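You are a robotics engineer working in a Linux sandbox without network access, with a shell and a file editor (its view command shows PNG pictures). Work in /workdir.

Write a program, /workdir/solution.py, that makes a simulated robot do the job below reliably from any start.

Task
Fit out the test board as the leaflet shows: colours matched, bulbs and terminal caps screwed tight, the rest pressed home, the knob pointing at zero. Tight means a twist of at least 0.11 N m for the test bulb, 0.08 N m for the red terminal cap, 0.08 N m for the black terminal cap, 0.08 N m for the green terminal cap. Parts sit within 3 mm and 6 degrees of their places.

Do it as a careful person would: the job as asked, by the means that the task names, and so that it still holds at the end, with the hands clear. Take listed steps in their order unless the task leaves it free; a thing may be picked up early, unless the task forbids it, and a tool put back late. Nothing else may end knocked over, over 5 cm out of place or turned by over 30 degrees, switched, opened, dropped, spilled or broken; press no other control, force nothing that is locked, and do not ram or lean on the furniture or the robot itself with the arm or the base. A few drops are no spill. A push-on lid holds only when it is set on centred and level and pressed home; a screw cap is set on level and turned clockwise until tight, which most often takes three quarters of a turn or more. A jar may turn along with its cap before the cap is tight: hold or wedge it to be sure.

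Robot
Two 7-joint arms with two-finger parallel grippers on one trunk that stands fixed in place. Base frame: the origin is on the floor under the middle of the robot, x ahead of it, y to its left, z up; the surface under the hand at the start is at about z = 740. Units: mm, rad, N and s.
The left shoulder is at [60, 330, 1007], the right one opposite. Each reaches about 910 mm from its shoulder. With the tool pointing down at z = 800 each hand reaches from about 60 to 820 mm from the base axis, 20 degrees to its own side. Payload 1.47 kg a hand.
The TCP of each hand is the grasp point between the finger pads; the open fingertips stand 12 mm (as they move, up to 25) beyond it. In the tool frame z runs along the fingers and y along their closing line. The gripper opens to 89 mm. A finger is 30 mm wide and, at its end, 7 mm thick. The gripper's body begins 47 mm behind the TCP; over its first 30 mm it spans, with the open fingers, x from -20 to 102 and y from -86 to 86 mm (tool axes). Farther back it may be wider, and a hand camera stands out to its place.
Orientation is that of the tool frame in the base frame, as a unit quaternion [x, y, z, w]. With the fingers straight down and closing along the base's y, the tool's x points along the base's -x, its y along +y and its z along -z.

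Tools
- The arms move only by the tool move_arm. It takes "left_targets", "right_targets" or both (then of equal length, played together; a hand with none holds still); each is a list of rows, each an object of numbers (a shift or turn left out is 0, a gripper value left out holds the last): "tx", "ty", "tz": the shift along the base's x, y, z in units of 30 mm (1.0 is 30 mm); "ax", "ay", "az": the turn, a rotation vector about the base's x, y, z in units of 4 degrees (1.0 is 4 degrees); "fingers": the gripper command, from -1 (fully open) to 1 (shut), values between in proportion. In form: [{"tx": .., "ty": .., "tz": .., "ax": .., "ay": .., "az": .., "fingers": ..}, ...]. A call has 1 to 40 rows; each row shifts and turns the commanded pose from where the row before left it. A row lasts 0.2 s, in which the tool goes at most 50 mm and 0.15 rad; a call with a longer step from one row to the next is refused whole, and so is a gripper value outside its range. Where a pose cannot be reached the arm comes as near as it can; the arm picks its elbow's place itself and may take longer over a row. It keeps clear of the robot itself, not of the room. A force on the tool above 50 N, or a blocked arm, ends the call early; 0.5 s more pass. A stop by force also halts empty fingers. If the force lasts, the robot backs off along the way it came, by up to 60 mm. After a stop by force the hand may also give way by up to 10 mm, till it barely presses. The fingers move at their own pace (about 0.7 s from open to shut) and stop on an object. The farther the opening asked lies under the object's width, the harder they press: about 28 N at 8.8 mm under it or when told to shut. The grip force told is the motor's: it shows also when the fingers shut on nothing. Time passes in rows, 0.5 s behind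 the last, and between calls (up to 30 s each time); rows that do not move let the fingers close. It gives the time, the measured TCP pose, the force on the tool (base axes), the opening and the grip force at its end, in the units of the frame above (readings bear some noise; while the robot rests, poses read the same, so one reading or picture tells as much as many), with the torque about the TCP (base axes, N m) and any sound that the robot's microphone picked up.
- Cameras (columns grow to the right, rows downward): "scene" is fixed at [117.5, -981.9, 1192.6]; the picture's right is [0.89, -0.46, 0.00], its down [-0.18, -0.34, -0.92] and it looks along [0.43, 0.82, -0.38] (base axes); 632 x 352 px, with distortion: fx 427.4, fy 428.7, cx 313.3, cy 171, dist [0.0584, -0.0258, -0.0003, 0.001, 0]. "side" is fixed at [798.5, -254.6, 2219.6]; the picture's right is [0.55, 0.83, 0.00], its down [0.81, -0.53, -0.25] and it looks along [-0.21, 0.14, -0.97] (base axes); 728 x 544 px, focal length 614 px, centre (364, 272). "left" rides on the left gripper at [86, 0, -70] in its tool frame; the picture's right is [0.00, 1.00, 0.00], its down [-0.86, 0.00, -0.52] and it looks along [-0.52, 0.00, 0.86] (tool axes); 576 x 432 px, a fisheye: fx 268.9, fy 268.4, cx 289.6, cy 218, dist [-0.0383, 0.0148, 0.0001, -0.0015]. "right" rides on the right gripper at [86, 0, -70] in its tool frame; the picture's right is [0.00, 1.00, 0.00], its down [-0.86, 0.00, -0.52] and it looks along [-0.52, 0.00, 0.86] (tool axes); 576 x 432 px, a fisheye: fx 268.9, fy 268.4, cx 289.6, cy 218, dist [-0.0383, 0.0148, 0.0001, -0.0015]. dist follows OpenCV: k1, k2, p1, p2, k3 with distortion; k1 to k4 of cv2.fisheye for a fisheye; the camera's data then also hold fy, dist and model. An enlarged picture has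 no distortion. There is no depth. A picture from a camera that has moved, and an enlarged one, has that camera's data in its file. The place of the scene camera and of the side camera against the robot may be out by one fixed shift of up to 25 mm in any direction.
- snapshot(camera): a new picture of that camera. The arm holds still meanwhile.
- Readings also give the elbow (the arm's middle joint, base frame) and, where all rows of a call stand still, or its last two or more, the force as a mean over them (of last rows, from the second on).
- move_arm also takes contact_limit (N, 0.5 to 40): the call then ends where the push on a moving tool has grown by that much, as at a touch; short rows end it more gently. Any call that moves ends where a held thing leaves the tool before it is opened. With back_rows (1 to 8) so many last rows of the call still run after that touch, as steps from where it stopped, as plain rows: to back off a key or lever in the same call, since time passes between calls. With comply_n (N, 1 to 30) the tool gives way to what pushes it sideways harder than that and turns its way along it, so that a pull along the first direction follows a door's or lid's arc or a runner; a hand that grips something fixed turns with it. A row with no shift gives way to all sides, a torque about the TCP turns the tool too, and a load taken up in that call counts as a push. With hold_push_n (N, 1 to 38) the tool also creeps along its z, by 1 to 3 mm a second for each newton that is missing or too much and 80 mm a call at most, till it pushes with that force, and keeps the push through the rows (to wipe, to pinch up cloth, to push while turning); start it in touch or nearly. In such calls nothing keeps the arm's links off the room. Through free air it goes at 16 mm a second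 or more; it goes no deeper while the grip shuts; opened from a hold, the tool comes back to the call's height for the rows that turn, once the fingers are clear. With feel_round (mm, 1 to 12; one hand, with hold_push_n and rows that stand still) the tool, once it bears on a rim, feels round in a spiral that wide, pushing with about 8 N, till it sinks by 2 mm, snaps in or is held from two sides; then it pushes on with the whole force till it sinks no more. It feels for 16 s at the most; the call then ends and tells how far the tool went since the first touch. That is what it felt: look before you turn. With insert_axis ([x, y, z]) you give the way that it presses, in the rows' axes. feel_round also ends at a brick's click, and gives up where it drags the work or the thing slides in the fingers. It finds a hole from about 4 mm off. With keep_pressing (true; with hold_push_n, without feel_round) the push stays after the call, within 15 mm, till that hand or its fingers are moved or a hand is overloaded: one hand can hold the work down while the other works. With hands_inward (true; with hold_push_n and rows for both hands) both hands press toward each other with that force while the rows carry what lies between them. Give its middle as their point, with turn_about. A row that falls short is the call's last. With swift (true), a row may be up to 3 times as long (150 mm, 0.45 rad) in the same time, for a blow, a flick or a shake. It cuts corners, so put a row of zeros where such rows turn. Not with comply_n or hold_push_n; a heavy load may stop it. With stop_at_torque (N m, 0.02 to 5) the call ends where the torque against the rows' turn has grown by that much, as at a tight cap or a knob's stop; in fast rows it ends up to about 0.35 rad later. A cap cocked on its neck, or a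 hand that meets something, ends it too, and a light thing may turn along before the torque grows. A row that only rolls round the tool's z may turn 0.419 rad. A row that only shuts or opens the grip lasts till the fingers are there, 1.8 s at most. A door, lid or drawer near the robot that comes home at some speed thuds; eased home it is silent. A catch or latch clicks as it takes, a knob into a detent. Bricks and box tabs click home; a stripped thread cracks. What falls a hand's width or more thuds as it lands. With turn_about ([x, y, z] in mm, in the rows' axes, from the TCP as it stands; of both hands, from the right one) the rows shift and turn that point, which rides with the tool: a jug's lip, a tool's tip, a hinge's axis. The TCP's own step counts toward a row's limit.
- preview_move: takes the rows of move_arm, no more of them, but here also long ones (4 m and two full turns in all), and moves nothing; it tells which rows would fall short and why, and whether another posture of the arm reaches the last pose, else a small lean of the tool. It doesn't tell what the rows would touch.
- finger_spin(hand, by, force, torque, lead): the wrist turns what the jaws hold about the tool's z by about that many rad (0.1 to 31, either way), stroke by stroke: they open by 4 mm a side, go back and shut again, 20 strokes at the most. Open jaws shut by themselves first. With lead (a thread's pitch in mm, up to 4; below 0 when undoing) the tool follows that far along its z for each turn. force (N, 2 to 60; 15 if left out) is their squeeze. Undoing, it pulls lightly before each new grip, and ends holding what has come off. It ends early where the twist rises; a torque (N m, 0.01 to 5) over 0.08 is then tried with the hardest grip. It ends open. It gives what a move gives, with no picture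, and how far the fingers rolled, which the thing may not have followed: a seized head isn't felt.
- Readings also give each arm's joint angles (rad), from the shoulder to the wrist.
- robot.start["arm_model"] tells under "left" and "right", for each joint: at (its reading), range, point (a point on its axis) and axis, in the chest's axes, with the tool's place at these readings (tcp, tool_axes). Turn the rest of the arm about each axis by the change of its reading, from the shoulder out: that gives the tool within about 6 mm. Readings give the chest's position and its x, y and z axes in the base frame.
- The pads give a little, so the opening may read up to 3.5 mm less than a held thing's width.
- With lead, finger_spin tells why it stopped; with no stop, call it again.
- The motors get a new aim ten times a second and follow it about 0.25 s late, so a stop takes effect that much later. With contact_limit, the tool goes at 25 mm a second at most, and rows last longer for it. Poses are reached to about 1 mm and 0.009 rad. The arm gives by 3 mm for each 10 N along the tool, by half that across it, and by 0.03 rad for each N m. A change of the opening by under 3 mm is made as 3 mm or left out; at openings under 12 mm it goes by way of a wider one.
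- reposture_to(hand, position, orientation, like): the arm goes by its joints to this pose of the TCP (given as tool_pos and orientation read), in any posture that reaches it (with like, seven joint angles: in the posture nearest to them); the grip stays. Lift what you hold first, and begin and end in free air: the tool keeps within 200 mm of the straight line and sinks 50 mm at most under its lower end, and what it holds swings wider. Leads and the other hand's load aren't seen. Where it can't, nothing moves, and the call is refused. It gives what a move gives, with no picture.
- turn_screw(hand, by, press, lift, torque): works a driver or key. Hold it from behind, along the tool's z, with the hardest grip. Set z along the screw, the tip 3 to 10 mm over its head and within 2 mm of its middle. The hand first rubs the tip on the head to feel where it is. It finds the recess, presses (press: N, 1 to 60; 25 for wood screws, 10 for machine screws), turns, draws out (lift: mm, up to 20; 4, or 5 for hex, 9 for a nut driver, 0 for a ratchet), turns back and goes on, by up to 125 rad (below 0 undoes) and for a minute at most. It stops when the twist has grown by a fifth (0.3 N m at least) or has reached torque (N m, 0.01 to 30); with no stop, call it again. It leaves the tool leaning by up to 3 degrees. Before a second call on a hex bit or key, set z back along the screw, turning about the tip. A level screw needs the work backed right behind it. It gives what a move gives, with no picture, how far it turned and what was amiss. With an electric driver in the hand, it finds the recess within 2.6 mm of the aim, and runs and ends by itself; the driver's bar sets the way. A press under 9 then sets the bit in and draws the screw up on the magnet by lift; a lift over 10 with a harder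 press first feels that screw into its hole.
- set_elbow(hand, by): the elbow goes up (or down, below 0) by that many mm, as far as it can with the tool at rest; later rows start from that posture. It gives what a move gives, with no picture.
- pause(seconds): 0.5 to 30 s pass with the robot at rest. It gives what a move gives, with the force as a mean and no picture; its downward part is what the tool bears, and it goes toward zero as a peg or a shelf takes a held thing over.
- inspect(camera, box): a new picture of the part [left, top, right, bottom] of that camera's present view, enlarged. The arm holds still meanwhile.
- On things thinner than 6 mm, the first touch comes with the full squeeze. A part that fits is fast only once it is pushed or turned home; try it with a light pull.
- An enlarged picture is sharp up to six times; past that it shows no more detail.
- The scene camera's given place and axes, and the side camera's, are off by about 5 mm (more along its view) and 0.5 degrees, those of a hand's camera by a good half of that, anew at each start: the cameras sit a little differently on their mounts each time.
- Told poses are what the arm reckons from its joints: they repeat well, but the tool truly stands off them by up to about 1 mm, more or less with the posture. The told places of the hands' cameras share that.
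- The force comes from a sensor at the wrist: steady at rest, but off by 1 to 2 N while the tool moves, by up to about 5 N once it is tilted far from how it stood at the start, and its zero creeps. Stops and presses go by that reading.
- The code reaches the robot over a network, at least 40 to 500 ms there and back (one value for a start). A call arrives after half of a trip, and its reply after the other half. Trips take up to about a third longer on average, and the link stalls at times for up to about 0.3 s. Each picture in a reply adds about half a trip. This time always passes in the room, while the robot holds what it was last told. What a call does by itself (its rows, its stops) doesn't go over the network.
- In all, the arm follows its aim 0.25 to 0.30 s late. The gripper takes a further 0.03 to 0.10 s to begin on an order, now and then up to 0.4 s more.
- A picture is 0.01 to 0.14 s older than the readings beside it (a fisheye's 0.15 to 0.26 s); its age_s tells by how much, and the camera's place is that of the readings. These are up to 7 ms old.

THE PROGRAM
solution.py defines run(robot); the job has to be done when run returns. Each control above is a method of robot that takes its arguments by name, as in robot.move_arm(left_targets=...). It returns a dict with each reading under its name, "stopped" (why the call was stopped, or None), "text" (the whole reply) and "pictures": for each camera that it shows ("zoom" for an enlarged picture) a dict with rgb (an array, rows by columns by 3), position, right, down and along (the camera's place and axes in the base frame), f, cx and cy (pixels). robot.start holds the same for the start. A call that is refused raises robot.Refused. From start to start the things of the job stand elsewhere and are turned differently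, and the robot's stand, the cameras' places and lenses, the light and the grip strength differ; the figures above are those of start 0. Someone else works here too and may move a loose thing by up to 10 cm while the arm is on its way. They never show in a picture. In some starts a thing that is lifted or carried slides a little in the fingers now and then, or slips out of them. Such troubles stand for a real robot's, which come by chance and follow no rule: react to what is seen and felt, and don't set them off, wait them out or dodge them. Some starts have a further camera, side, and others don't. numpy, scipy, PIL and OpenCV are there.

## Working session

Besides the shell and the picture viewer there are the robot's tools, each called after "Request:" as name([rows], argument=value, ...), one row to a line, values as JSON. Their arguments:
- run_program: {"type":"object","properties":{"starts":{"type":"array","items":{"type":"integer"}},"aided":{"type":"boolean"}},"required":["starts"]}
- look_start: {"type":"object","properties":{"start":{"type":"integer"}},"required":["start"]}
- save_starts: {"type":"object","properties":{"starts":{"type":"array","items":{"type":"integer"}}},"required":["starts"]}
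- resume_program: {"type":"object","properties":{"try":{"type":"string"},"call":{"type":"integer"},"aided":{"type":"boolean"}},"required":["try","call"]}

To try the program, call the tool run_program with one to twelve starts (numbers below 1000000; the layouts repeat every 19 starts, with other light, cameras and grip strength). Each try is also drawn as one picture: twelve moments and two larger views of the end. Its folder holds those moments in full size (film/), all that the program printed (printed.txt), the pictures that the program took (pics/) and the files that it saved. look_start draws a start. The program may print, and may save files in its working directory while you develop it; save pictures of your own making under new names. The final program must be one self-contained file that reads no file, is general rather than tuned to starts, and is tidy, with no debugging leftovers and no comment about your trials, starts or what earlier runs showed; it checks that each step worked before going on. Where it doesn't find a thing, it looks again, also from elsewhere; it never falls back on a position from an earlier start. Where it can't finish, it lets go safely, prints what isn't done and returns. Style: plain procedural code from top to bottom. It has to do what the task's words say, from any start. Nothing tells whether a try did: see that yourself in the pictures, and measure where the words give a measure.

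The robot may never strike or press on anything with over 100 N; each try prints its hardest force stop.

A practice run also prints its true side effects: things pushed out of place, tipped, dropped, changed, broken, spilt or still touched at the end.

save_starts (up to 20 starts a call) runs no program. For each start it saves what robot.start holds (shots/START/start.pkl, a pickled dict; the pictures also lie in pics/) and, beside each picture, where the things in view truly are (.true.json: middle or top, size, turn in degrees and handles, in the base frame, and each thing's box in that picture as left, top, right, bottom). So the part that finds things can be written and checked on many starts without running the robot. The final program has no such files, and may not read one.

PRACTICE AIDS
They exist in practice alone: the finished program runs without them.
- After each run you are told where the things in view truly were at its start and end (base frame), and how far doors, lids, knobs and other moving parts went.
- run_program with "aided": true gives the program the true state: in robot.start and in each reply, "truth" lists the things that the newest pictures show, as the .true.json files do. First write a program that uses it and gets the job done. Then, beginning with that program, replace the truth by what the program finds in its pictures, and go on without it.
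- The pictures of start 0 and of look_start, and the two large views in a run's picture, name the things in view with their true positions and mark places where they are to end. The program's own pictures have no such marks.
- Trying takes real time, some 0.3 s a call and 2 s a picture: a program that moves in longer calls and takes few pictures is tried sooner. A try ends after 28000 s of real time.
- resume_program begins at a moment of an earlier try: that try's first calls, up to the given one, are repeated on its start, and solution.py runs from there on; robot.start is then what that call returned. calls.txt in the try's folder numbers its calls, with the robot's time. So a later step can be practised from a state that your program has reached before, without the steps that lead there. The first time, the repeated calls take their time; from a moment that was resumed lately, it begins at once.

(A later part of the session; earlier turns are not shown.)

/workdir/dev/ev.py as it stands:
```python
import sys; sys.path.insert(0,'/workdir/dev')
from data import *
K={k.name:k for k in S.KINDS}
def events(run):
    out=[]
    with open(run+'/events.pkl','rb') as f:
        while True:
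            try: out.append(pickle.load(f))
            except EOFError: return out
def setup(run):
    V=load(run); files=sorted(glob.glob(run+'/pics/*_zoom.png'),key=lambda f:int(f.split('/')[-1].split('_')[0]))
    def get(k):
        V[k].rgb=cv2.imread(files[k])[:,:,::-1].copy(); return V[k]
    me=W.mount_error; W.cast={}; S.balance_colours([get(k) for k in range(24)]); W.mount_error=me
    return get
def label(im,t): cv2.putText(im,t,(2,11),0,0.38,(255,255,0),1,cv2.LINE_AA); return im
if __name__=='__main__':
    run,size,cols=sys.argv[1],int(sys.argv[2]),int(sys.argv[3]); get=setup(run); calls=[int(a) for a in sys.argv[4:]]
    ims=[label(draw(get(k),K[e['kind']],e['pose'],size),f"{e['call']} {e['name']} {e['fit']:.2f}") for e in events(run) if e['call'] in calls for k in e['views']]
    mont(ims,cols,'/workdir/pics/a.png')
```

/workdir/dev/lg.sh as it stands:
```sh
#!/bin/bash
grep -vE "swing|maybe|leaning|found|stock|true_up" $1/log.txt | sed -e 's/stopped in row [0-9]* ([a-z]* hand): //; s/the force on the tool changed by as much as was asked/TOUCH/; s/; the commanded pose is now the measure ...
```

Request:
run_program(starts=[0,3,5,8,11,16], aided=true)

```text
start 0: the program ran to its end; ended at 2049 s after 792 calls; force stops 0; side effects: none; picture: runs/023_start0/film.png
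truly, at the start (base frame, mm): test bulb middle [682.0, 314.0, 759.0], turned 134.0 degrees; test bulb middle [727.0, 92.0, 759.0], turned 22.0 degrees; fuse carrier middle [353.0, -230.0, 752.0], turned 28.0 degrees; fuse carrier middle [809.0, -402.0, 752.0], turned -63.0 degrees; black capacitor middle [352.0, 219.0, 752.0], turned 66.0 degrees; shorting link middle [377.0, -90.0, 746.0], turned 131.0 degrees; yellow capacitor middle [750.0, 236.0, 753.0], turned -98.0 degrees; shorting link middle [383.0, 406.0, 746.0], turned 158.0 degrees; blue capacitor middle [312.0, 41.0, 755.0], turned 123.0 degrees; shorting link middle [584.0, 431.0, 746.0], turned 65.0 degrees; red capacitor middle [533.0, 172.0, 756.0], turned 55.0 degrees; shorting link middle [512.0, 399.0, 746.0], turned 169.0 degrees; regulator knob middle [403.0, -356.0, 749.0], turned -16.0 degrees; orange lens middle [678.0, -295.0, 748.0], turned -98.0 degrees; green lens middle [505.0, -600.0, 748.0], turned -159.0 degrees; red terminal cap middle [533.0, -312.0, 749.0], turned 167.0 degrees
truly, at the end (base frame, mm): test bulb middle [599.0, 85.0, 816.0], turned 57.0 degrees; test bulb middle [599.0, 5.0, 816.0], turned 32.0 degrees; fuse carrier middle [596.0, -145.0, 796.0], turned 90.0 degrees; fuse carrier middle [597.0, -200.0, 796.0], turned 90.0 degrees; black capacitor middle [531.0, 94.0, 805.0], turned -90.0 degrees; shorting link middle [466.0, 37.0, 793.0], turned -90.0 degrees; yellow capacitor middle [531.0, 37.0, 807.0], turned 90.0 degrees; shorting link middle [448.0, -75.0, 793.0], turned 90.0 degrees; blue capacitor middle [531.0, -19.0, 808.0], turned -90.0 degrees; shorting link middle [447.0, 93.0, 793.0], turned 90.0 degrees; red capacitor middle [531.0, -74.0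, 810.0], turned -90.0 degrees; shorting link middle [467.0, -19.0, 793.0], turned 90.0 degrees; regulator knob middle [517.0, -149.0, 786.0], turned -90.0 degrees; orange lens middle [537.0, -211.0, 783.0], turned -67.0 degrees; green lens middle [499.0, -211.0, 783.0], turned 168.0 degrees; red terminal cap middle [451.0, -127.0, 791.0], turned -157.0 degrees
Setback: the bulb is not where it was
The board is fitted out.
cpu 80

start 3: the program ran to its end; ended at 2048 s after 1004 calls; force stops 0; side effects: none; picture: runs/023_start3/film.png
truly, at the start (base frame, mm): test bulb middle [729.0, 316.0, 759.0], turned -168.0 degrees; test bulb middle [610.0, 185.0, 782.0], turned -90.0 degrees; fuse carrier middle [427.0, -464.0, 752.0], turned 122.0 degrees; fuse carrier middle [593.0, -575.0, 752.0], turned -87.0 degrees; black capacitor middle [461.0, 410.0, 752.0], turned 97.0 degrees; shorting link middle [746.0, 179.0, 746.0], turned 119.0 degrees; yellow capacitor middle [327.0, 50.0, 753.0], turned 143.0 degrees; shorting link middle [579.0, 339.0, 746.0], turned 112.0 degrees; blue capacitor middle [463.0, 107.0, 755.0], turned -89.0 degrees; shorting link middle [371.0, 385.0, 746.0], turned -159.0 degrees; red capacitor middle [321.0, 257.0, 756.0], turned 27.0 degrees; shorting link middle [334.0, 146.0, 746.0], turned -152.0 degrees; regulator knob middle [504.0, -447.0, 749.0], turned -100.0 degrees; orange lens middle [380.0, -372.0, 748.0], turned -155.0 degrees; green lens middle [376.0, -334.0, 748.0], turned 146.0 degrees; red terminal cap middle [347.0, -285.0, 749.0], turned 33.0 degrees
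truly, at the end (base frame, mm): 
Setback: the link did not go in
Setback: the link is not in its seat
Setback: the black terminal cap slipped out of the fingers
Not done: link
cpu 98

start 5: the program ran to its end; ended at 2074 s after 1070 calls; force stops 1, the hardest at 50 N; side effects: none; picture: runs/023_start5/film.png
truly, at the start (base frame, mm): test bulb middle [701.0, 327.0, 759.0], turned 106.0 degrees; test bulb middle [612.0, 217.0, 759.0], turned 49.0 degrees; fuse carrier middle [585.0, -514.0, 752.0], turned 58.0 degrees; fuse carrier middle [344.0, -332.0, 752.0], turned 151.0 degrees; black capacitor middle [740.0, 197.0, 752.0], turned -163.0 degrees; shorting link middle [360.0, 101.0, 746.0], turned 61.0 degrees; yellow capacitor middle [683.0, 418.0, 753.0], turned -89.0 degrees; shorting link middle [416.0, 216.0, 746.0], turned -34.0 degrees; blue capacitor middle [363.0, 13.0, 755.0], turned 95.0 degrees; shorting link middle [392.0, 478.0, 746.0], turned -146.0 degrees; red capacitor middle [526.0, 497.0, 756.0], turned 111.0 degrees; shorting link middle [342.0, 388.0, 746.0], turned 121.0 degrees; regulator knob middle [484.0, -317.0, 749.0], turned 73.0 degrees; orange lens middle [360.0, -89.0, 748.0], turned -173.0 degrees; green lens middle [573.0, -239.0, 748.0], turned -157.0 degrees; red terminal cap middle [347.0, -252.0, 749.0], turned 175.0 degrees
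truly, at the end (base frame, mm): test bulb middle [599.0, 135.0, 816.0], turned -61.0 degrees; test bulb middle [599.0, 55.0, 816.0], turned 51.0 degrees; fuse carrier middle [597.0, -150.0, 796.0], turned 90.0 degrees; fuse carrier middle [597.0, -95.0, 796.0], turned 90.0 degrees; black capacitor middle [531.0, 143.0, 805.0], turned 90.0 degrees; shorting link middle [447.0, 143.0, 793.0], turned -90.0 degrees; yellow capacitor middle [531.0, 87.0, 807.0], turned 90.0 degrees; shorting link middle [466.0, 31.0, 793.0], turned -89.0 degrees; blue capacitor middle [531.0, 32.0, 808.0], turned 90.0 degrees; shorting link middle [466.0, 87.0, 793.0], turned 90.0 degrees; red capacitor middle [531.0, -25.0, 810.0], turned 90.0 degrees; shorting link middle [448.0, -25.0, 793.0], turned -90.0 degrees; regulator knob middle [517.0, -99.0, 786.0], turned -89.0 degrees; orange lens middle [537.0, -161.0, 783.0], turned -172.0 degrees; green lens middle [499.0, -161.0, 783.0], turned -147.0 degrees; red terminal cap middle [451.0, -77.0, 791.0], turned -146.0 degrees
Setback: the blue capacitor is not fast in its seat
Setback: the blue capacitor is not where it was
Setback: the right hand was stopped on its way
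Setback: the link slipped out of the fingers
Setback: the green lens could not be gripped
Not done: blue capacitor
cpu 109

start 8: the program ran to its end; ended at 1703 s after 814 calls; force stops 0; side effects: none; picture: runs/023_start8/film.png
truly, at the start (base frame, mm): test bulb middle [841.0, 262.0, 759.0], turned -34.0 degrees; test bulb middle [734.0, 291.0, 758.0], turned 61.0 degrees; fuse carrier middle [386.0, -306.0, 752.0], turned -2.0 degrees; fuse carrier middle [443.0, -244.0, 752.0], turned -168.0 degrees; black capacitor middle [795.0, 412.0, 752.0], turned 11.0 degrees; shorting link middle [390.0, 282.0, 746.0], turned 10.0 degrees; yellow capacitor middle [473.0, 531.0, 753.0], turned 178.0 degrees; shorting link middle [433.0, 39.0, 746.0], turned -15.0 degrees; blue capacitor middle [578.0, 536.0, 755.0], turned -82.0 degrees; shorting link middle [422.0, 124.0, 746.0], turned 124.0 degrees; red capacitor middle [676.0, 527.0, 756.0], turned 21.0 degrees; shorting link middle [412.0, 205.0, 746.0], turned 176.0 degrees; regulator knob middle [517.0, -247.0, 749.0], turned -103.0 degrees; orange lens middle [374.0, -106.0, 748.0], turned -131.0 degrees; green lens middle [440.0, -330.0, 748.0], turned -178.0 degrees; red terminal cap middle [420.0, -67.0, 749.0], turned 101.0 degrees
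truly, at the end (base frame, mm): test bulb middle [649.0, 105.0, 816.0], turned 36.0 degrees; test bulb middle [649.0, 185.0, 816.0], turned 18.0 degrees; fuse carrier middle [647.0, -100.0, 797.0], turned 90.0 degrees; fuse carrier middle [647.0, -45.0, 796.0], turned 90.0 degrees; black capacitor middle [581.0, 193.0, 805.0], turned -90.0 degrees; shorting link middle [516.0, 81.0, 793.0], turned -90.0 degrees; yellow capacitor middle [581.0, 137.0, 807.0], turned 90.0 degrees; shorting link middle [497.0, 25.0, 793.0], turned 89.0 degrees; blue capacitor middle [581.0, 81.0, 808.0], turned 90.0 degrees; shorting link middle [497.0, 193.0, 793.0], turned -90.0 degrees; red capacitor middle [581.0, 23.0, 810.0], turned 90.0 degrees; shorting link middle [516.0, 137.0, 793.0], turned -90.0 degrees; regulator knob middle [567.0, -49.0, 786.0], turned -90.0 degrees; orange lens middle [587.0, -111.0, 783.0], turned -42.0 degrees; green lens middle [549.0, -111.0, 783.0], turned -120.0 degrees; red terminal cap middle [501.0, -27.0, 791.0], turned 109.0 degrees
The board is fitted out.
cpu 85

start 11: the program ran to its end; ended at 2026 s after 947 calls; force stops 0; side effects: none; picture: runs/023_start11/film.png
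truly, at the start (base frame, mm): test bulb middle [684.0, 473.0, 759.0], turned -114.0 degrees; test bulb middle [633.0, 231.0, 758.0], turned -149.0 degrees; fuse carrier middle [760.0, -61.0, 752.0], turned 63.0 degrees; fuse carrier middle [471.0, -407.0, 752.0], turned 51.0 degrees; black capacitor middle [756.0, 337.0, 752.0], turned -100.0 degrees; shorting link middle [426.0, 205.0, 746.0], turned 15.0 degrees; yellow capacitor middle [503.0, 452.0, 753.0], turned -53.0 degrees; shorting link middle [367.0, 408.0, 746.0], turned -130.0 degrees; blue capacitor middle [418.0, 509.0, 755.0], turned 32.0 degrees; shorting link middle [762.0, 139.0, 746.0], turned 5.0 degrees; red capacitor middle [568.0, 480.0, 756.0], turned -89.0 degrees; shorting link middle [415.0, 418.0, 746.0], turned 43.0 degrees; regulator knob middle [574.0, -328.0, 749.0], turned -78.0 degrees; orange lens middle [672.0, -454.0, 748.0], turned -162.0 degrees; green lens middle [765.0, -129.0, 748.0], turned 153.0 degrees; red terminal cap middle [491.0, -271.0, 749.0], turned -47.0 degrees
truly, at the end (base frame, mm): test bulb middle [649.0, 55.0, 816.0], turned -113.0 degrees; test bulb middle [649.0, 135.0, 816.0], turned -15.0 degrees; fuse carrier middle [647.0, -150.0, 796.0], turned 90.0 degrees; fuse carrier middle [646.0, -95.0, 796.0], turned 90.0 degrees; black capacitor middle [581.0, 143.0, 805.0], turned 90.0 degrees; shorting link middle [497.0, 143.0, 793.0], turned -90.0 degrees; yellow capacitor middle [581.0, 88.0, 807.0], turned 90.0 degrees; shorting link middle [516.0, 31.0, 793.0], turned -90.0 degrees; blue capacitor middle [581.0, 31.0, 808.0], turned 90.0 degrees; shorting link middle [516.0, 87.0, 793.0], turned -90.0 degrees; red capacitor middle [581.0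, -25.0, 810.0], turned 90.0 degrees; shorting link middle [498.0, -25.0, 793.0], turned -90.0 degrees; regulator knob middle [567.0, -99.0, 786.0], turned -90.0 degrees; orange lens middle [587.0, -161.0, 783.0], turned -133.0 degrees; green lens middle [549.0, -161.0, 783.0], turned 92.0 degrees; red terminal cap middle [501.0, -77.0, 791.0], turned -24.0 degrees
Setback: the bulb could not be gripped
Setback: the bulb could not be gripped
Setback: the bulb could not be gripped
Setback: the bulb had to be dragged free
Setback: the yellow capacitor could not be gripped
The board is fitted out.
cpu 153

start 16: the program ran to its end; ended at 1750 s after 778 calls; force stops 0; side effects: none; picture: runs/023_start16/film.png
truly, at the start (base frame, mm): test bulb middle [751.0, 330.0, 759.0], turned 10.0 degrees; test bulb middle [624.0, 114.0, 758.0], turned -104.0 degrees; fuse carrier middle [646.0, -94.0, 752.0], turned 78.0 degrees; fuse carrier middle [707.0, -308.0, 752.0], turned -143.0 degrees; black capacitor middle [459.0, 492.0, 752.0], turned 143.0 degrees; shorting link middle [643.0, 289.0, 746.0], turned 166.0 degrees; yellow capacitor middle [299.0, 158.0, 753.0], turned 32.0 degrees; shorting link middle [291.0, 306.0, 746.0], turned 45.0 degrees; blue capacitor middle [560.0, 453.0, 755.0], turned 19.0 degrees; shorting link middle [321.0, 456.0, 746.0], turned -16.0 degrees; red capacitor middle [589.0, 207.0, 756.0], turned -44.0 degrees; shorting link middle [312.0, -56.0, 746.0], turned -119.0 degrees; regulator knob middle [362.0, -332.0, 749.0], turned 149.0 degrees; orange lens middle [358.0, -388.0, 748.0], turned 98.0 degrees; green lens middle [458.0, -411.0, 748.0], turned -162.0 degrees; red terminal cap middle [303.0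, -229.0, 749.0], turned -20.0 degrees
truly, at the end (base frame, mm): test bulb middle [549.0, 135.0, 816.0], turned 14.0 degrees; test bulb middle [549.0, 55.0, 816.0], turned -13.0 degrees; fuse carrier middle [546.0, -150.0, 796.0], turned 90.0 degrees; fuse carrier middle [546.0, -95.0, 796.0], turned -90.0 degrees; black capacitor middle [481.0, 143.0, 805.0], turned 90.0 degrees; shorting link middle [416.0, 87.0, 793.0], turned 90.0 degrees; yellow capacitor middle [481.0, 87.0, 807.0], turned -90.0 degrees; shorting link middle [416.0, 31.0, 793.0], turned -90.0 degrees; blue capacitor middle [481.0, 31.0, 808.0], turned 90.0 degrees; shorting link middle [397.0, -25.0, 793.0], turned -90.0 degrees; red capacitor middle [481.0, -26.0, 810.0], turned 90.0 degrees; shorting link middle [397.0, 143.0, 793.0], turned 90.0 degrees; regulator knob middle [467.0, -99.0, 786.0], turned -90.0 degrees; orange lens middle [487.0, -161.0, 783.0], turned -51.0 degrees; green lens middle [449.0, -161.0, 783.0], turned -71.0 degrees; red terminal cap middle [401.0, -77.0, 791.0], turned 16.0 degrees
The board is fitted out.
cpu 81
```

```bash
cd /workdir && bash dev/lg.sh runs/023_start3 | grep -B22 -A45 "SETBACK the link did not go in" | cut -c1-170
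```

```text
[555 1128] PICK link right side [364. 94. 745.75] cost 8.95 z [ 0. -0. -1.] w 29.00 47.00
[559 1136] hover link fit 1.32 1.56 moved [ 0.15 -0.14 -0. ] [0.18 0.11 0.23]
[560 1141] right {cl5} [359.3 103.5 767.5] F [-0.8, 0.6, 0.5] w 47.20 
[562 1144] PASS link right side
[567 1153] grip link right 2 fit 0.86 foot moved [0.08 0.44 0.22] turned [-0.18 -0.76 0.2 ] 
[568 1158] left {cl5} [430.2 24.8 941.4] F [2.1, 1.2, -0.1] w 48.00 
[573 1163] grip link left 2 fit 0.95 foot moved [0.41 0.13 0.07] turned [0.07 0.68 0.1 ] 
[573 1163] SET link left [ 447.75 -124.96 788.15] cost 0.14
[576 1169] grip link left 1 fit 0.72 foot moved [0.58 0.06 0.42] turned [0.15 1.26 0.14] 
[577 1172] left {cl5} [ 447.7 -126.1 840.2] F [0.7, 1.1, -0.1] w 29.20 
[577 1172] over [-0.24 -0.29 15.65]
[578 1173] sink 2.50 [-0.14 -0.29 16.05] F [-0.1 -0.2 -0.1] []
[579 1175] sink 2.50 [ 0.06 -0.39 13.95] F [0.1 0.1 1.5] []
[580 1176] sink 2.50 [ 0.06 -0.29 13.85] F [-1.6 0.5 5. ] []
[581 1177] sink 4.00 [-0.94 0.91 6.85] F [ 1.8 -3. 0.1] []
[582 1178] sink 2.50 [0.06 0.71 4.05] F [-0.5 -0.2 1.1] []
[583 1180] sink 2.50 [0.16 0.41 3.95] F [-0.9 0.4 3.3] []
[584 1181] sink 4.00 [-0.04 0.41 3.95] F [-0.6 0.3 7.8] []
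[585 1182] sink 4.00 [-0.14 0.61 3.85] F [-1.2 0.9 13.1] []
[586 1184] eased [0.06 0.61 4.05] F [ 0. -0.5 0.7] []
[587 1184] grip link left 1 fit 0.62 foot moved [-5.97 -0.05 10.24] turned [ 0.02 -12.74 -0.14] SLID
[587 1184] sits -8.90 (np.float64(4.160164125956736), np.float64(12.87360701146651))
[588 1186] SETBACK the link did not go in
[592 1191] grip link left 2 fit 0.47 foot moved [-9.8 0.25 0.25] turned [ -0.22 -10.78 -0.02] SLID
[592 1191] SET link left [ 447.75 -124.96 788.15] cost 0.23
[595 1198] grip link left 1 fit 0.93 foot moved [-8.66 0.2 -4.19] turned [ -0.37 -15.25 -0.44] SLID
[596 1201] left {cl5} [ 447.3 -112.7 846.9] F [1.1, 0.7, 0.1] w 28.80 
[596 1201] over [-0.37 0.53 15.53]
[597 1202] sink 2.50 [-0.17 0.33 15.93] F [ 0. 0.1 -0.1] []
[598 1204] sink 2.50 [ 0.13 0.43 12.53] F [ 0.3 0.6 -0.4] []
[599 1205] sink 2.50 [-0.37 -0.47 10.73] F [-0.2 0.5 0. ] []
[600 1207] sink 2.50 [0.43 0.43 8.03] F [ 0. 0.3 -0.1] []
[601 1208] sink 2.50 [ 0.23 -0.07 5.73] F [-0.5 0.4 -0.4] []
[602 1209] sink 2.50 [ 0.13 -0.47 4.63] F [-0.3 -0.1 1.7] []
[603 1210] sink 4.00 [-0.37 -0.17 4.53] F [ 0. -0.3 6.7] []
[604 1212] sink 4.00 [-0.27 -0.07 4.43] F [-2.1 2. 13. ] []
[605 1213] eased [-0.37 -0.47 4.63] F [ 0.3 -0.6 0.9] []
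[606 1213] grip link left 1 fit 0.92 foot moved [0.06 0.06 0.8 ] turned [0.11 0.56 0.07] 
[606 1213] sits 2.13 (np.float64(0.6994419232970506), np.float64(0.5467775718460818))
[610 1222] left {cl4} [ 447.6 -125.4 829. ] F [0.4, 1.1, 0.2] w 0.00 
[610 1222] touch at -5.91 []
[611 1224] SETBACK the link is not in its seat
[668 1303] table 294.00 994.00 -704.00 494.00 leaflet [ 749.17 -360. 705.74 56. ] racks [array([515., 230., 282., 160.]), array([ 606., -436., 76., 120.])]
[718 1375] table 296.00 994.00 -704.00 494.00 leaflet [ 748.88 -358. 705.34 56. ] racks [array([515., 231., 282., 162.]), array([ 606., -434., 76., 120.])]
[768 1447] table 296.00 994.00 -704.00 494.00 leaflet [ 748.92 -358. 705.1 56. ] racks [array([515., 230., 282., 160.]), array([ 606., -435., 76., 122.])]
[818 1520] table 296.00 994.00 -704.00 494.00 leaflet [ 749.56 -358. 705.4 56. ] racks [array([515., 231., 282., 162.]), array([ 605., -435., 78., 122.])]
[818 1520] PICK knob right axial [ 504.1 -447.5 749.38] cost 0.09 z [-0. -0. -1.] w 32.00 50.00
[821 1527] hover knob fit 0.97 1.43 moved [-0.38 0.26 -0.15] [ 0.16 0.14 -0.09]
[822 1532] right {cl5} [ 504.2 -447.7 768.6] F [-0.8, 0.6, 0.3] w 50.00 
[824 1535] SET knob right [ 517.34 -198.88 776.25] cost 3.02
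[826 1538] grip knob right 1 fit 1.06 foot moved [-0.85 0.79 0.23] turned [-0.56 -0.88 -0.53] 
[827 1541] right {cl5} [ 518.1 -199.4 818.5] F [-0.8, 0.6, 0.1] w 31.20 
[827 1541] over [ 0.29 -0.61 13.37]
[828 1543] sink 2.50 [-0.61 -0.61 13.77] F [ 0.1 -0.2 0. ] []
[829 1544] sink 2.50 [ 0.09 0.49 10.57] F [ 0.2 -0.1 -0.1] []
[830 1545] sink 2.50 [-0.31 -0.31 8.77] F [ 0.5 0.7 -0.2] []
[831 1547] sink 2.50 [-0.21 -0.01 5.97] F [0.4 0.2 0.2] []
[832 1548] sink 2.50 [0.29 0.09 3.27] F [-0.2 -0.1 0.6] []
[833 1549] sink 2.50 [0.29 0.09 3.17] F [-1.8 -0.7 4.3] []
[834 1550] sink 4.00 [0.09 0.09 3.07] F [-0.6 0.3 9.8] []
[835 1552] eased [-0.51 0.39 3.47] F [ 0.2 -0.2 0.4] []
[836 1552] grip knob right 1 fit 0.96 foot moved [-0.66 0.57 0.17] turned [-0.21 -0.99 -0.24] 
[836 1552] sits 0.97 (np.float64(0.6841370092229911), np.float64(0.12187363835614273))
[840 1560] right {cl4} [ 517.2 -199.1 820.9] F [-1.7, 0.5, 2.3] w 0.00 TOUCH
[840 1560] touch at 1.09 []
[841 1561] sink 4.00 [0. 0.2 4.99] F [-0.3 -0.1 5.3] []
[842 1562] sink 4.00 [-0.1 0.1 4.89] F [-1.3 -0.1 11.5] []
[843 1563] sink 4.00 [-0.4 0.1 4.69] F [-0.7 -0.2 17.4] []
```

```bash
cd /workdir && bash dev/lg.sh runs/023_start5 | grep -B42 -A8 "SETBACK the blue capacitor is not fast" | cut -c1-170
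```

```text
[367 789] right {cl4} [531.3 86.8 860.3] F [0.5, -0.7, -0.4] w 0.00 TOUCH
[367 789] touch at -0.43 ['snap']
[370 792] seated yellow capacitor 1.16 [0.49 0.52 1.95] [-0.09 0.28 0.09]
[370 792] PICK blue capacitor left side [363.34 12.81 755.09] cost 7.55 z [ 0. -0.01 -1. ] w 30.00 48.00
[373 798] pins [3.4 0.22] 0 0
[373 798] hover blue capacitor fit 1.19 1.46 moved [ 0.31 0.11 -0.05] [0.34 0.07 0.06]
[374 804] left {cl5} [363.8 1.8 770.5] F [-0.4, 0.5, 0.2] w 46.40 
[376 808] PASS blue capacitor left side
[381 815] pins [10.04 -1.49] 0 0
[381 815] grip blue capacitor left 2 fit 0.98 foot moved [-0.41 0.03 0.64] turned [ 0.04 -0.11 0.58] 
[382 820] right {cl5} [428.7 -37.8 952.5] F [0.8, -0.3, -0.9] w 48.10 
[387 825] pins [ 6.53 -1.18] 0 0
[387 825] grip blue capacitor right 2 fit 1.05 foot moved [ 0.18 0.07 -0.24] turned [-0.1 0.38 -0.35] 
[387 825] SET blue capacitor right [531.01 31.26 785.97] cost 0.18
[390 830] grip blue capacitor right 1 fit 1.03 foot moved [-0.18 -0.28 -0.17] turned [ 0.22 -0.16 0.01] 
[391 834] right {cl5} [530.8 31.2 850.8] F [0.7, -0.2, -1.0] w 30.00 
[391 834] over [-0.3 -0.37 11.95]
[392 835] sink 2.50 [ 0.1 -0.17 12.15] F [0.2 0.2 0.1] []
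[393 836] sink 2.50 [ 0.5 0.23 11.05] F [-0.4 -0.1 2.8] []
[394 837] sink 4.00 [-0.3 0.03 10.05] F [0.7 1.3 5.1] []
[395 838] sink 4.00 [-0.1 0.23 9.35] F [-1.6 -0.4 10.9] []
[396 840] sink 2.63 [-0.4 0.03 9.05] F [-0.3 -0.1 13. ] []
[397 841] eased [0.1 0.33 9.15] F [1.5 1.2 0.3] []
[398 842] sink 2.50 [0.1 0.1 9.15] F [-1.6 -1.3 3.2] []
[399 843] sink 4.00 [-0.4 -0.2 9.15] F [-0.5 -0.5 7.5] []
[400 845] sink 4.00 [-0.6 -0.4 9.05] F [-0.9 -0.8 12.5] []
[401 846] sink 4.00 [-1. -0.5 7.65] F [-0.7 -1. 15.9] []
[402 847] sink 4.00 [-1.2 -0.8 7.25] F [-1.5 -0.7 20.4] []
[403 848] sink 4.00 [-1. -0.7 6.45] F [-2.2 -1.6 24.8] []
[404 850] eased [-0.5 -0.1 6.65] F [1.8 1.3 0. ] []
[405 850] grip blue capacitor right 1 fit 0.98 foot moved [ 0.19 0.11 -0.36] turned [0.03 0.21 0.03] 
[405 850] sits 4.15 (np.float64(0.4299066890871675), np.float64(0.5326349473913604))
[409 857] right {cl4} [531.6 31.2 865.9] F [0.9, -0.2, -0.7] w 0.00 TOUCH
[409 857] touch at 3.17 []
[410 858] sink 4.00 [-0.9 0. 7.37] F [-0.2 -0.2 5.1] []
[411 859] sink 4.00 [-0.1 -0.4 7.17] F [-0.9 -0.5 10.1] []
[412 860] sink 4.00 [-0.3 -0.6 7.17] F [-0.9 -0.5 14.9] []
[413 862] sink 4.00 [-0.4 -0.3 7.07] F [-1.5 -0.8 20. ] []
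[414 863] sink 4.00 [-0.1 -0.2 6.97] F [-1.5 -1.6 24.9] []
[415 864] right {} [530.6 31.1 862.3] F [0.8, -0.1, 0.3] w 0.00 heard: snap | the force on the tool passed its limit at 50 N (the readings are from after the stop)
[415 864] sink 4.00 [-1. -0.1 3.57] F [-0.1 0.1 1. ] ['snap']
[416 865] eased [ 3.5 4.4 23.77] F [-0.1 0.4 -0.3] ['snap']
[417 867] SETBACK the blue capacitor is not fast in its seat
[417 867] PICK blue capacitor right axial [531.01 31.26 827.24] cost 0.01 z [ 0. 0. -1.] w 29.82 47.82
[420 870] pins [ 0. -0.78] -90 -90
[420 870] hover blue capacitor fit 1.19 0.33 moved [-0.06 -0.26 -0.02] [ -0.06 0.02 -89.91]
[420 870] SETBACK the blue capacitor is not where it was
[478 946] table 296.00 994.00 -606.00 596.00 leaflet [ 692.16 -274. 704.58 144. ] racks [array([515., 331., 282., 162.]), array([ 606., -335., 76., 122.])]
[478 946] pins [ 5.27 -0.9 ] 0 0
[528 1014] table 296.00 994.00 -606.00 594.00 leaflet [ 691.48 -274. 704.68 144. ] racks [array([515., 331., 282., 162.]), array([ 606., -335., 76., 122.])]
[528 1014] pins [10.78 -2.09] 0 0
```

```bash
cd /workdir && python3 dev/ev.py runs/023_start3 330 4 567 573 576 587 592 595 606
```

```text
(no output)
```

View /workdir/pics/a.png

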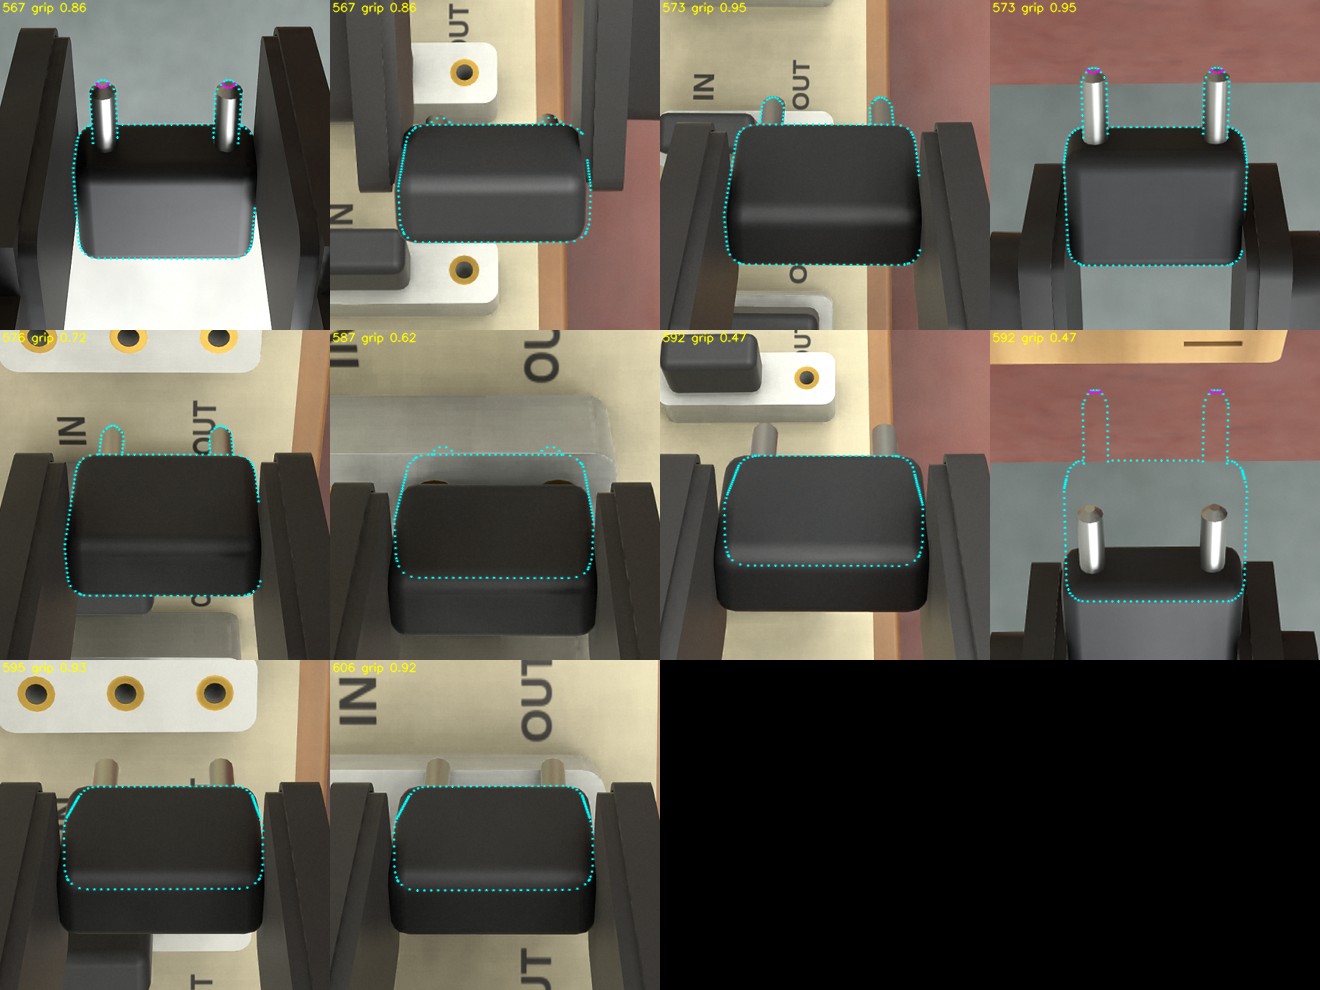

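```bash
cd /workdir && bash dev/lg.sh runs/023_start8 | grep -A32 "SET red capacitor" | cut -c1-150; for r in 023_start11 023_start0 023_start5 022_start50 023_start3; do echo == $r; bash dev/lg.sh runs/$r | grep -v pins | grep -B3 -E "SETBACK.*(could not be gripped|not where|slipped|dragged)" | cut -c1-150; done
```

```text
[421 911] SET red capacitor right [580.11 24.84 784.92] cost 0.20
[424 918] grip red capacitor right 1 fit 0.82 foot moved [-1.3 -2.05 0.18] turned [ 1.36 -1.22 -0.02] SLID
[425 921] right {cl5} [579.4 23.1 855.9] F [-0.3, -0.6, 0.0] w 32.00 
[425 921] over [-1.07 -0.38 12.57]
[426 922] sink 2.50 [-0.17 0.22 12.67] F [-0.2 0.2 0.3] []
[427 923] sink 2.50 [ 0.03 0.12 12.57] F [-1.8 0.1 4.5] []
[428 924] sink 4.00 [-0.67 0.32 11.97] F [-0.8 0.9 6.7] []
[429 926] sink 4.00 [-0.97 -0.38 9.87] F [-0.5 0.2 9.8] []
[430 927] sink 3.57 [-1.27 -0.48 8.77] F [-1.1 0.1 12.2] []
[431 928] eased [-0.77 -0.28 8.77] F [ 0. 2.9 -0.1] []
[432 929] sink 2.50 [0.3 0.3 8.97] F [-1.6 -2.1 4.8] []
[433 930] sink 4.00 [-0.5 -0.5 8.67] F [ 0.5 -0.3 8.7] []
[434 931] sink 4.00 [-0.7 -0.8 8.67] F [ 0.1 0.1 11.9] []
[435 932] sink 4.00 [-0.7 -0.9 7.77] F [-0.6 -0.4 16.7] []
[436 934] sink 4.00 [-1.2 -1.6 4.37] F [ 0.2 -1.1 17.2] []
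[437 935] sink 4.00 [-1. -1.4 4.27] F [-2.5 -2.9 22.8] []
[438 936] sink 2.72 [-1.3 -1.4 4.27] F [-1.1 -1.2 25.9] []
[439 937] right {} [579. 21.9 845. ] F [2.6, 4.1, -1.0] w 32.00 heard: snap
[439 937] eased [-0.7 -1.3 4.17] F [ 2.9 1.8 -0.9] ['snap']
[443 944] right {cl4} [580.7 25.6 867.7] F [0.0, -0.2, 0.6] w 0.00 TOUCH
[443 944] touch at 2.02 ['snap']
[446 947] seated red capacitor 0.88 [0.2 0.19 2.63] [ 2.35 -0.29 0.22]
[446 947] PICK link right side [421.17 123.39 744.74] cost 8.99 z [ 0. -0. -1.] w 29.00 47.00
[450 953] hover link fit 1.15 1.49 moved [ 0.26 0.63 -0.04] [ 0.12 0.12 -0.46]
[451 958] right {cl5} [415.9 132.9 764.5] F [-0.3, -0.3, 0.4] w 47.20 
[453 961] PASS link right side
[458 968] grip link right 2 fit 0.80 foot moved [ 1.56 0.09 -1.57] turned [-0.14 -0.39 0.19] SLID
[459 974] left {cl5} [429.7 24.4 942.6] F [-0.8, 0.8, -0.7] w 47.20 
[464 978] grip link left 2 fit 1.04 foot moved [-0.37 1.27 -0.63] turned [-0.43 0.09 -0.06] 
[464 978] SET link left [497.18 193.12 787.22] cost 0.26
[466 980] grip link left 1 fit 1.33 foot moved [ 0.46 -0.87 0.14] turned [0.51 0.97 0.05] 
[467 983] left {cl5} [497. 192.3 839.5] F [-0.9, 0.8, -0.8] w 28.80 
[467 983] over [-1.07 -0.36 14.48]
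== 023_start11
[190 342] PICK bulb right side [406. 122. 759.73] cost 10.10 z [-0.1 -0.17 -0.98] w 26.00 44.00
[194 349] hover bulb fit 1.15 0.60 moved [ 7.22 -1.04 -0.15] [-0.04 0.02 6.08]
[196 354] right {cl5} [429.5 154.2 789.1] F [-0.6, -0.7, 1.0] w 40.00 TOUCH
[198 356] SETBACK the bulb could not be gripped
[205 364] PICK bulb right side [413.57 117.98 759.62] cost 17.53 z [-0.09 -0.17 -0.98] w 26.00 40.00
[208 370] hover bulb fit 1.14 0.68 moved [ 1.49 0.76 -0.21] [ 0.08 -0.09 -2.52]
[210 375] right {cl5} [433. 151.1 787.9] F [-1.3, -0.6, 0.6] w 30.80 TOUCH
[212 378] SETBACK the bulb could not be gripped
[219 385] PICK bulb right side [413.6 117.67 759.6 ] cost 18.64 z [-0.01 -0.02 -1. ] w 26.00 40.00
[222 392] hover bulb fit 1.14 0.72 moved [ 0.33 1.15 -0.2 ] [ 0.32 -0.16 -2.57]
[223 395] right {cl5} [427.7 144.6 786.8] F [-0.9, -0.4, -0.1] w 39.30 TOUCH
[225 398] SETBACK the bulb could not be gripped
--
[297 611] DRAG bulb left [413.41 118.16 759.64] [-12.5 -21.65 0. ] [ 0. 0. -1.]
[301 623] left {cl3} [407.3 105.2 808.5] F [0.0, -0.1, 0.0] w 0.00 TOUCH
[302 626] left {push4} [394.9 82.3 805.9] F [0.0, -1.3, 3.9] w 0.00 
[303 628] SETBACK the bulb had to be dragged free
--
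[404 873] PICK yellow capacitor left side [503.91 451.46 753.64] cost 7.72 z [ 0. -0. -1.] w 27.00 45.00
[406 876] hover yellow capacitor fit 1.05 1.10 moved [1.51 4.53 0.62] [ 6.66 -10.27 -1.15]
[407 881] left {cl5} [497.8 466. 770.5] F [-0.2, -0.2, -0.1] w 44.40 
[410 886] SETBACK the yellow capacitor could not be gripped
== 023_start0
[219 575] left {cl4} [350.6 105. 777.7] F [-1.0, 0.9, 2.8] w 44.00 
[221 578] PICK bulb right side [350. 122. 760.01] cost 10.18 z [-0. -0.19 -0.98] w 26.00 44.00
[226 591] hover bulb fit 1.39 0.22 moved [-3.84 -1.31 -0.03] [0.13 0.07 8.12]
[226 591] SETBACK the bulb is not where it was
== 023_start5
[417 867] SETBACK the blue capacitor is not fast in its seat
[417 867] PICK blue capacitor right axial [531.01 31.26 827.24] cost 0.01 z [ 0. 0. -1.] w 29.82 47.82
[420 870] hover blue capacitor fit 1.19 0.33 moved [-0.06 -0.26 -0.02] [ -0.06 0.02 -89.91]
[420 870] SETBACK the blue capacitor is not where it was
--
[765 1373] PUT link right [366.5 187.67 745.87] z [ 0. 0. -1.]
[766 1376] right {} [364.3 192.6 821.6] F [1.3, -0.9, -1.4] w 0.00 the held thing left the tool
[766 1376] SETBACK the right hand was stopped on its way
[766 1376] SETBACK the link slipped out of the fingers
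--
[942 1653] PICK green lens right axial [ 572.95 -239.7 748.27] cost 0.17 z [ 0. 0. -1.] w 16.98 34.98
[947 1663] hover green lens fit 1.65 1.66 moved [-0.12 0.44 -0.12] [-0.06 0.07 0.04]
[948 1668] right {cl5} [ 573.1 -240.2 768.7] F [1.3, -0.1, -1.5] w 34.80 
[951 1672] SETBACK the green lens could not be gripped
== 022_start50
[628 1244] DRAG link left [610.11 254.98 745.34] [19.15 16.07 0. ] [ 0. 0. -1.]
[633 1257] left {cl3} [616.2 255.8 776.3] F [-0.5, -1.0, -0.1] w 0.00 TOUCH
[634 1260] left {push4} [635.4 271.9 776.5] F [-0.7, -2.0, 3.4] w 0.00 
[635 1262] SETBACK the link had to be dragged free
--
[731 1417] PICK orange lens right axial [ 537.75 -224.3 747.73] cost 0.14 z [-0. -0. -1.] w 16.98 34.98
[734 1422] hover orange lens fit 1.64 1.82 moved [-0.92 -1.52 -0.01] [-0.05 0.09 0.21]
[735 1427] right {cl5} [ 536.9 -225.6 767.9] F [-1.3, -0.1, -0.2] w 34.80 
[738 1431] SETBACK the orange lens could not be gripped
== 023_start3
[940 1797] hover black terminal cap fit 1.04 1.08 moved [-0.37 -0.4 0.04] [ 0.18 -0.23 0.08]
[941 1801] right {cl5} [ 567.6 -327.9 770.5] F [-0.4, 0.9, 0.1] w 37.20 
[943 1804] right {} [ 567.1 -327.8 821.6] F [-0.4, 0.9, 0.0] w 0.00 the held thing left the tool
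[943 1804] SETBACK the black terminal cap slipped out of the fingers
```

```bash
cd /workdir && python3 dev/ev.py runs/023_start11 300 5 194 208 222 406 && cp pics/a.png /tmp/a1.png && python3 dev/ev.py runs/023_start0 300 5 226 && cp pics/a.png /tmp/a2.png && python3 dev/ev.py runs/023_start5 300 5 947 420 && cp pics/a.png /tmp/a3.png && python3 dev/ev.py runs/022_start50 300 5 734 && python3 - <<'E'
import cv2,numpy as np
a=[cv2.imread(f) for f in ('/tmp/a1.png','/tmp/a2.png','/tmp/a3.png','/workdir/pics/a.png')]
cv2.imwrite('/workdir/pics/a.png',np.vstack([a[0][:,:1200],np.hstack([a[1][:,:300],a[2][:,:600],a[3][:,:300]])]))
E
bash dev/lg.sh runs/023_start11 | grep -B12 "PICK bulb right side .406" | cut -c1-150; bash dev/lg.sh runs/023_start5 | grep -A8 "SETBACK the green lens could" | cut -c1-150;  bash dev/lg.sh runs/022_start50 | grep -A8 "SETBACK the orange lens could" | cut -c1-150; bash dev/lg.sh runs/023_start11 | grep -A8 "SETBACK the yellow" | cut -c1-150
```

```text
[170 304] sink 4.00 [-0.8 -0.4 3.13] F [ 1.7 -0.2 10.5] ['snap']
[171 305] eased [-0.4 -0.3 3.13] F [ 0.5 1. -0.7] ['snap']
[175 313] right {cl4} [ 648. -149.6 838.7] F [-0.6, -0.4, 0.9] w 0.00 TOUCH
[175 313] touch at 0.12 ['snap']
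[178 316] seated fuse 0.80 [-0.66 0.11 0.36] [ 0.56 -0.37 0.3 ]
[178 316] PICK bulb left carry [683.91 473.92 759.7 ] cost 19.78 z [ 0.02 -0.01 -1. ] w 45.27 63.27
[181 321] hover bulb fit 1.15 0.90 moved [-0.01 0.18 -0.11] [-0.03 0.06 1.74]
[182 326] left {cl5} [671.5 483.1 776.8] F [-0.3, 0.3, 0.2] w 62.70 
[185 330] grip bulb left 1 fit 0.64 foot moved [-0.26 1.72 0.49] turned [-0.61 0.33 1.21] 
[185 330] PUT bulb left [424.3 153.7 752.62] z [ 0.01 0.02 -1. ]
[187 334] grip bulb left 1 fit 0.69 foot moved [-0.6 1.91 0.88] turned [-0.7 0.08 1.25] SLID
[188 339] left {cl4} [398.7 108.6 776.8] F [-0.5, 0.5, 0.4] w 44.00 TOUCH
[190 342] PICK bulb right side [406. 122. 759.73] cost 10.10 z [-0.1 -0.17 -0.98] w 26.00 44.00
--
[212 378] SETBACK the bulb could not be gripped
[219 385] PICK bulb right side [413.6 117.67 759.6 ] cost 18.64 z [-0.01 -0.02 -1. ] w 26.00 40.00
[222 392] hover bulb fit 1.14 0.72 moved [ 0.33 1.15 -0.2 ] [ 0.32 -0.16 -2.57]
[223 395] right {cl5} [427.7 144.6 786.8] F [-0.9, -0.4, -0.1] w 39.30 TOUCH
[225 398] SETBACK the bulb could not be gripped
[232 406] PICK bulb left carry [634.29 231.6 759.62] cost 27.05 z [-0.02 0. -1. ] w 45.27 59.27
[234 411] hover bulb fit 1.13 1.37 moved [-0.44 -0.55 -0.18] [-0.04 -0.29 3.39]
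[235 417] left {cl5} [647.6 228.8 780.7] F [-0.1, -0.2, -0.2] w 60.40 
[238 420] grip bulb left 1 fit 1.21 foot moved [-0.34 0.21 0.2 ] turned [-0.13 -0.64 0.13] 
[238 420] PUT bulb left [406. 60.6 752.61] z [-0. 0.02 -1. ]
[242 428] grip bulb left 1 fit 1.11 foot moved [-0.25 -1.03 0.29] turned [ 0.27 -0.79 0.45] 
[243 432] left {cl4} [406.1 9. 783.1] F [-0.1, 0.0, 0.1] w 44.40 TOUCH
[245 435] PICK bulb right side [406. 24. 759.73] cost 10.23 z [-0. -0.19 -0.98] w 26.00 44.00
--
[295 608] right {cl4} [403.3 18.8 766.6] F [-1.1, -0.8, 1.0] w 28.70 TOUCH
[297 611] DRAG bulb left [413.41 118.16 759.64] [-12.5 -21.65 0. ] [ 0. 0. -1.]
[301 623] left {cl3} [407.3 105.2 808.5] F [0.0, -0.1, 0.0] w 0.00 TOUCH
[302 626] left {push4} [394.9 82.3 805.9] F [0.0, -1.3, 3.9] w 0.00 
[303 628] SETBACK the bulb had to be dragged free
[310 635] PICK bulb right carry [419.47 124.44 759.74] cost 19.60 z [ 0.01 0.01 -1. ] w 45.27 63.27
[314 646] hover bulb fit 0.93 0.74 moved [ 0.19 0.5 -0.4 ] [ 0.47 -0.24 2.39]
[316 653] right {cl5} [414.3 110.4 776.7] F [-0.6, -0.6, 0.7] w 56.80 
[319 656] grip bulb right 1 fit 0.71 foot moved [-0.01 1.99 0.29] turned [-0.48 0.46 1.58] SLID
[319 656] PUT bulb right [387.7 223.7 752.61] z [-0. 0.01 -1. ]
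[321 659] grip bulb right 1 fit 0.72 foot moved [-0.51 -0.02 0.75] turned [-0.12 -0.78 0.36] 
[322 664] right {cl4} [413.3 179.4 777.3] F [-1.1, -1.8, 3.1] w 44.00 
[324 667] PICK bulb right side [406. 192. 759.73] cost 10.39 z [ 0.1 -0.17 -0.98] w 26.00 44.00
[951 1672] SETBACK the green lens could not be gripped
[958 1679] PICK green lens right axial [ 502.45 -280.78 747.83] cost 0.21 z [-0.01 -0. -1. ] w 16.91 34.91
[961 1684] hover green lens fit 1.63 1.78 moved [0.03 0.48 0.04] [ 0.05 0.08 -0.03]
[962 1689] right {cl5} [ 503.3 -280.5 766.6] F [1.5, -0.1, -1.7] w 35.10 
[964 1692] SET green lens right [ 499.1 -160.75 774.87] cost 6.01
[966 1694] grip green lens right 1 fit 1.43 foot moved [-0.09 0.17 -0.09] turned [ 0.19 0.21 -0.02] 
[967 1697] right {cl5} [ 499.5 -160.3 812.8] F [1.5, -0.1, -1.6] w 16.70 
[967 1697] over [-0.04 0.26 11.11]
[968 1698] sink 2.50 [ 0.26 0.16 11.51] F [-0.1 -0.1 0.1] []
[738 1431] SETBACK the orange lens could not be gripped
[745 1439] PICK orange lens right axial [ 538.14 -158.76 747.67] cost 3.34 z [ 0. 0. -1.] w 16.91 28.91
[748 1444] hover orange lens fit 1.57 1.37 moved [-0.17 -1.44 -0.08] [-0.19 0.09 1.06]
[749 1448] right {cl5} [ 538.2 -160.2 767.6] F [-1.6, 0.1, 0.0] w 28.40 
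[751 1452] SET orange lens right [ 587.59 -110.04 774.23] cost 6.05
[753 1454] grip orange lens right 1 fit 1.45 foot moved [-1.04 -0.56 -0.16] turned [-0.02 -2.94 -0.06] 
[754 1457] right {cl5} [ 587.7 -109.9 813.4] F [-1.5, 0.1, 0.2] w 16.80 
[754 1457] over [ 0.16 0.17 10.97]
[755 1459] sink 2.50 [ 0.26 0.17 11.37] F [ 0. 0.2 -0.2] []
[410 886] SETBACK the yellow capacitor could not be gripped
[417 893] pins [ 7.42 -4.13] -2 -2
[417 893] pins [ 5.32 -2.92] 2 2
[417 893] pins [ 5.28 -2.76] -38 -38
[417 893] pins [-2.86 5.28] -10 52
[417 893] pins [ 5.36 -2.57] 0 0
[417 893] PICK yellow capacitor left side [485.21 552.12 753.54] cost 7.68 z [-0. 0. -1.] w 27.00 45.00
[420 901] pins [2.25 0.57] 4 4
[420 901] hover yellow capacitor fit 1.08 1.22 moved [ 0.6 -0.81 0.54] [ 0.54 -3.88 -0.18]
```

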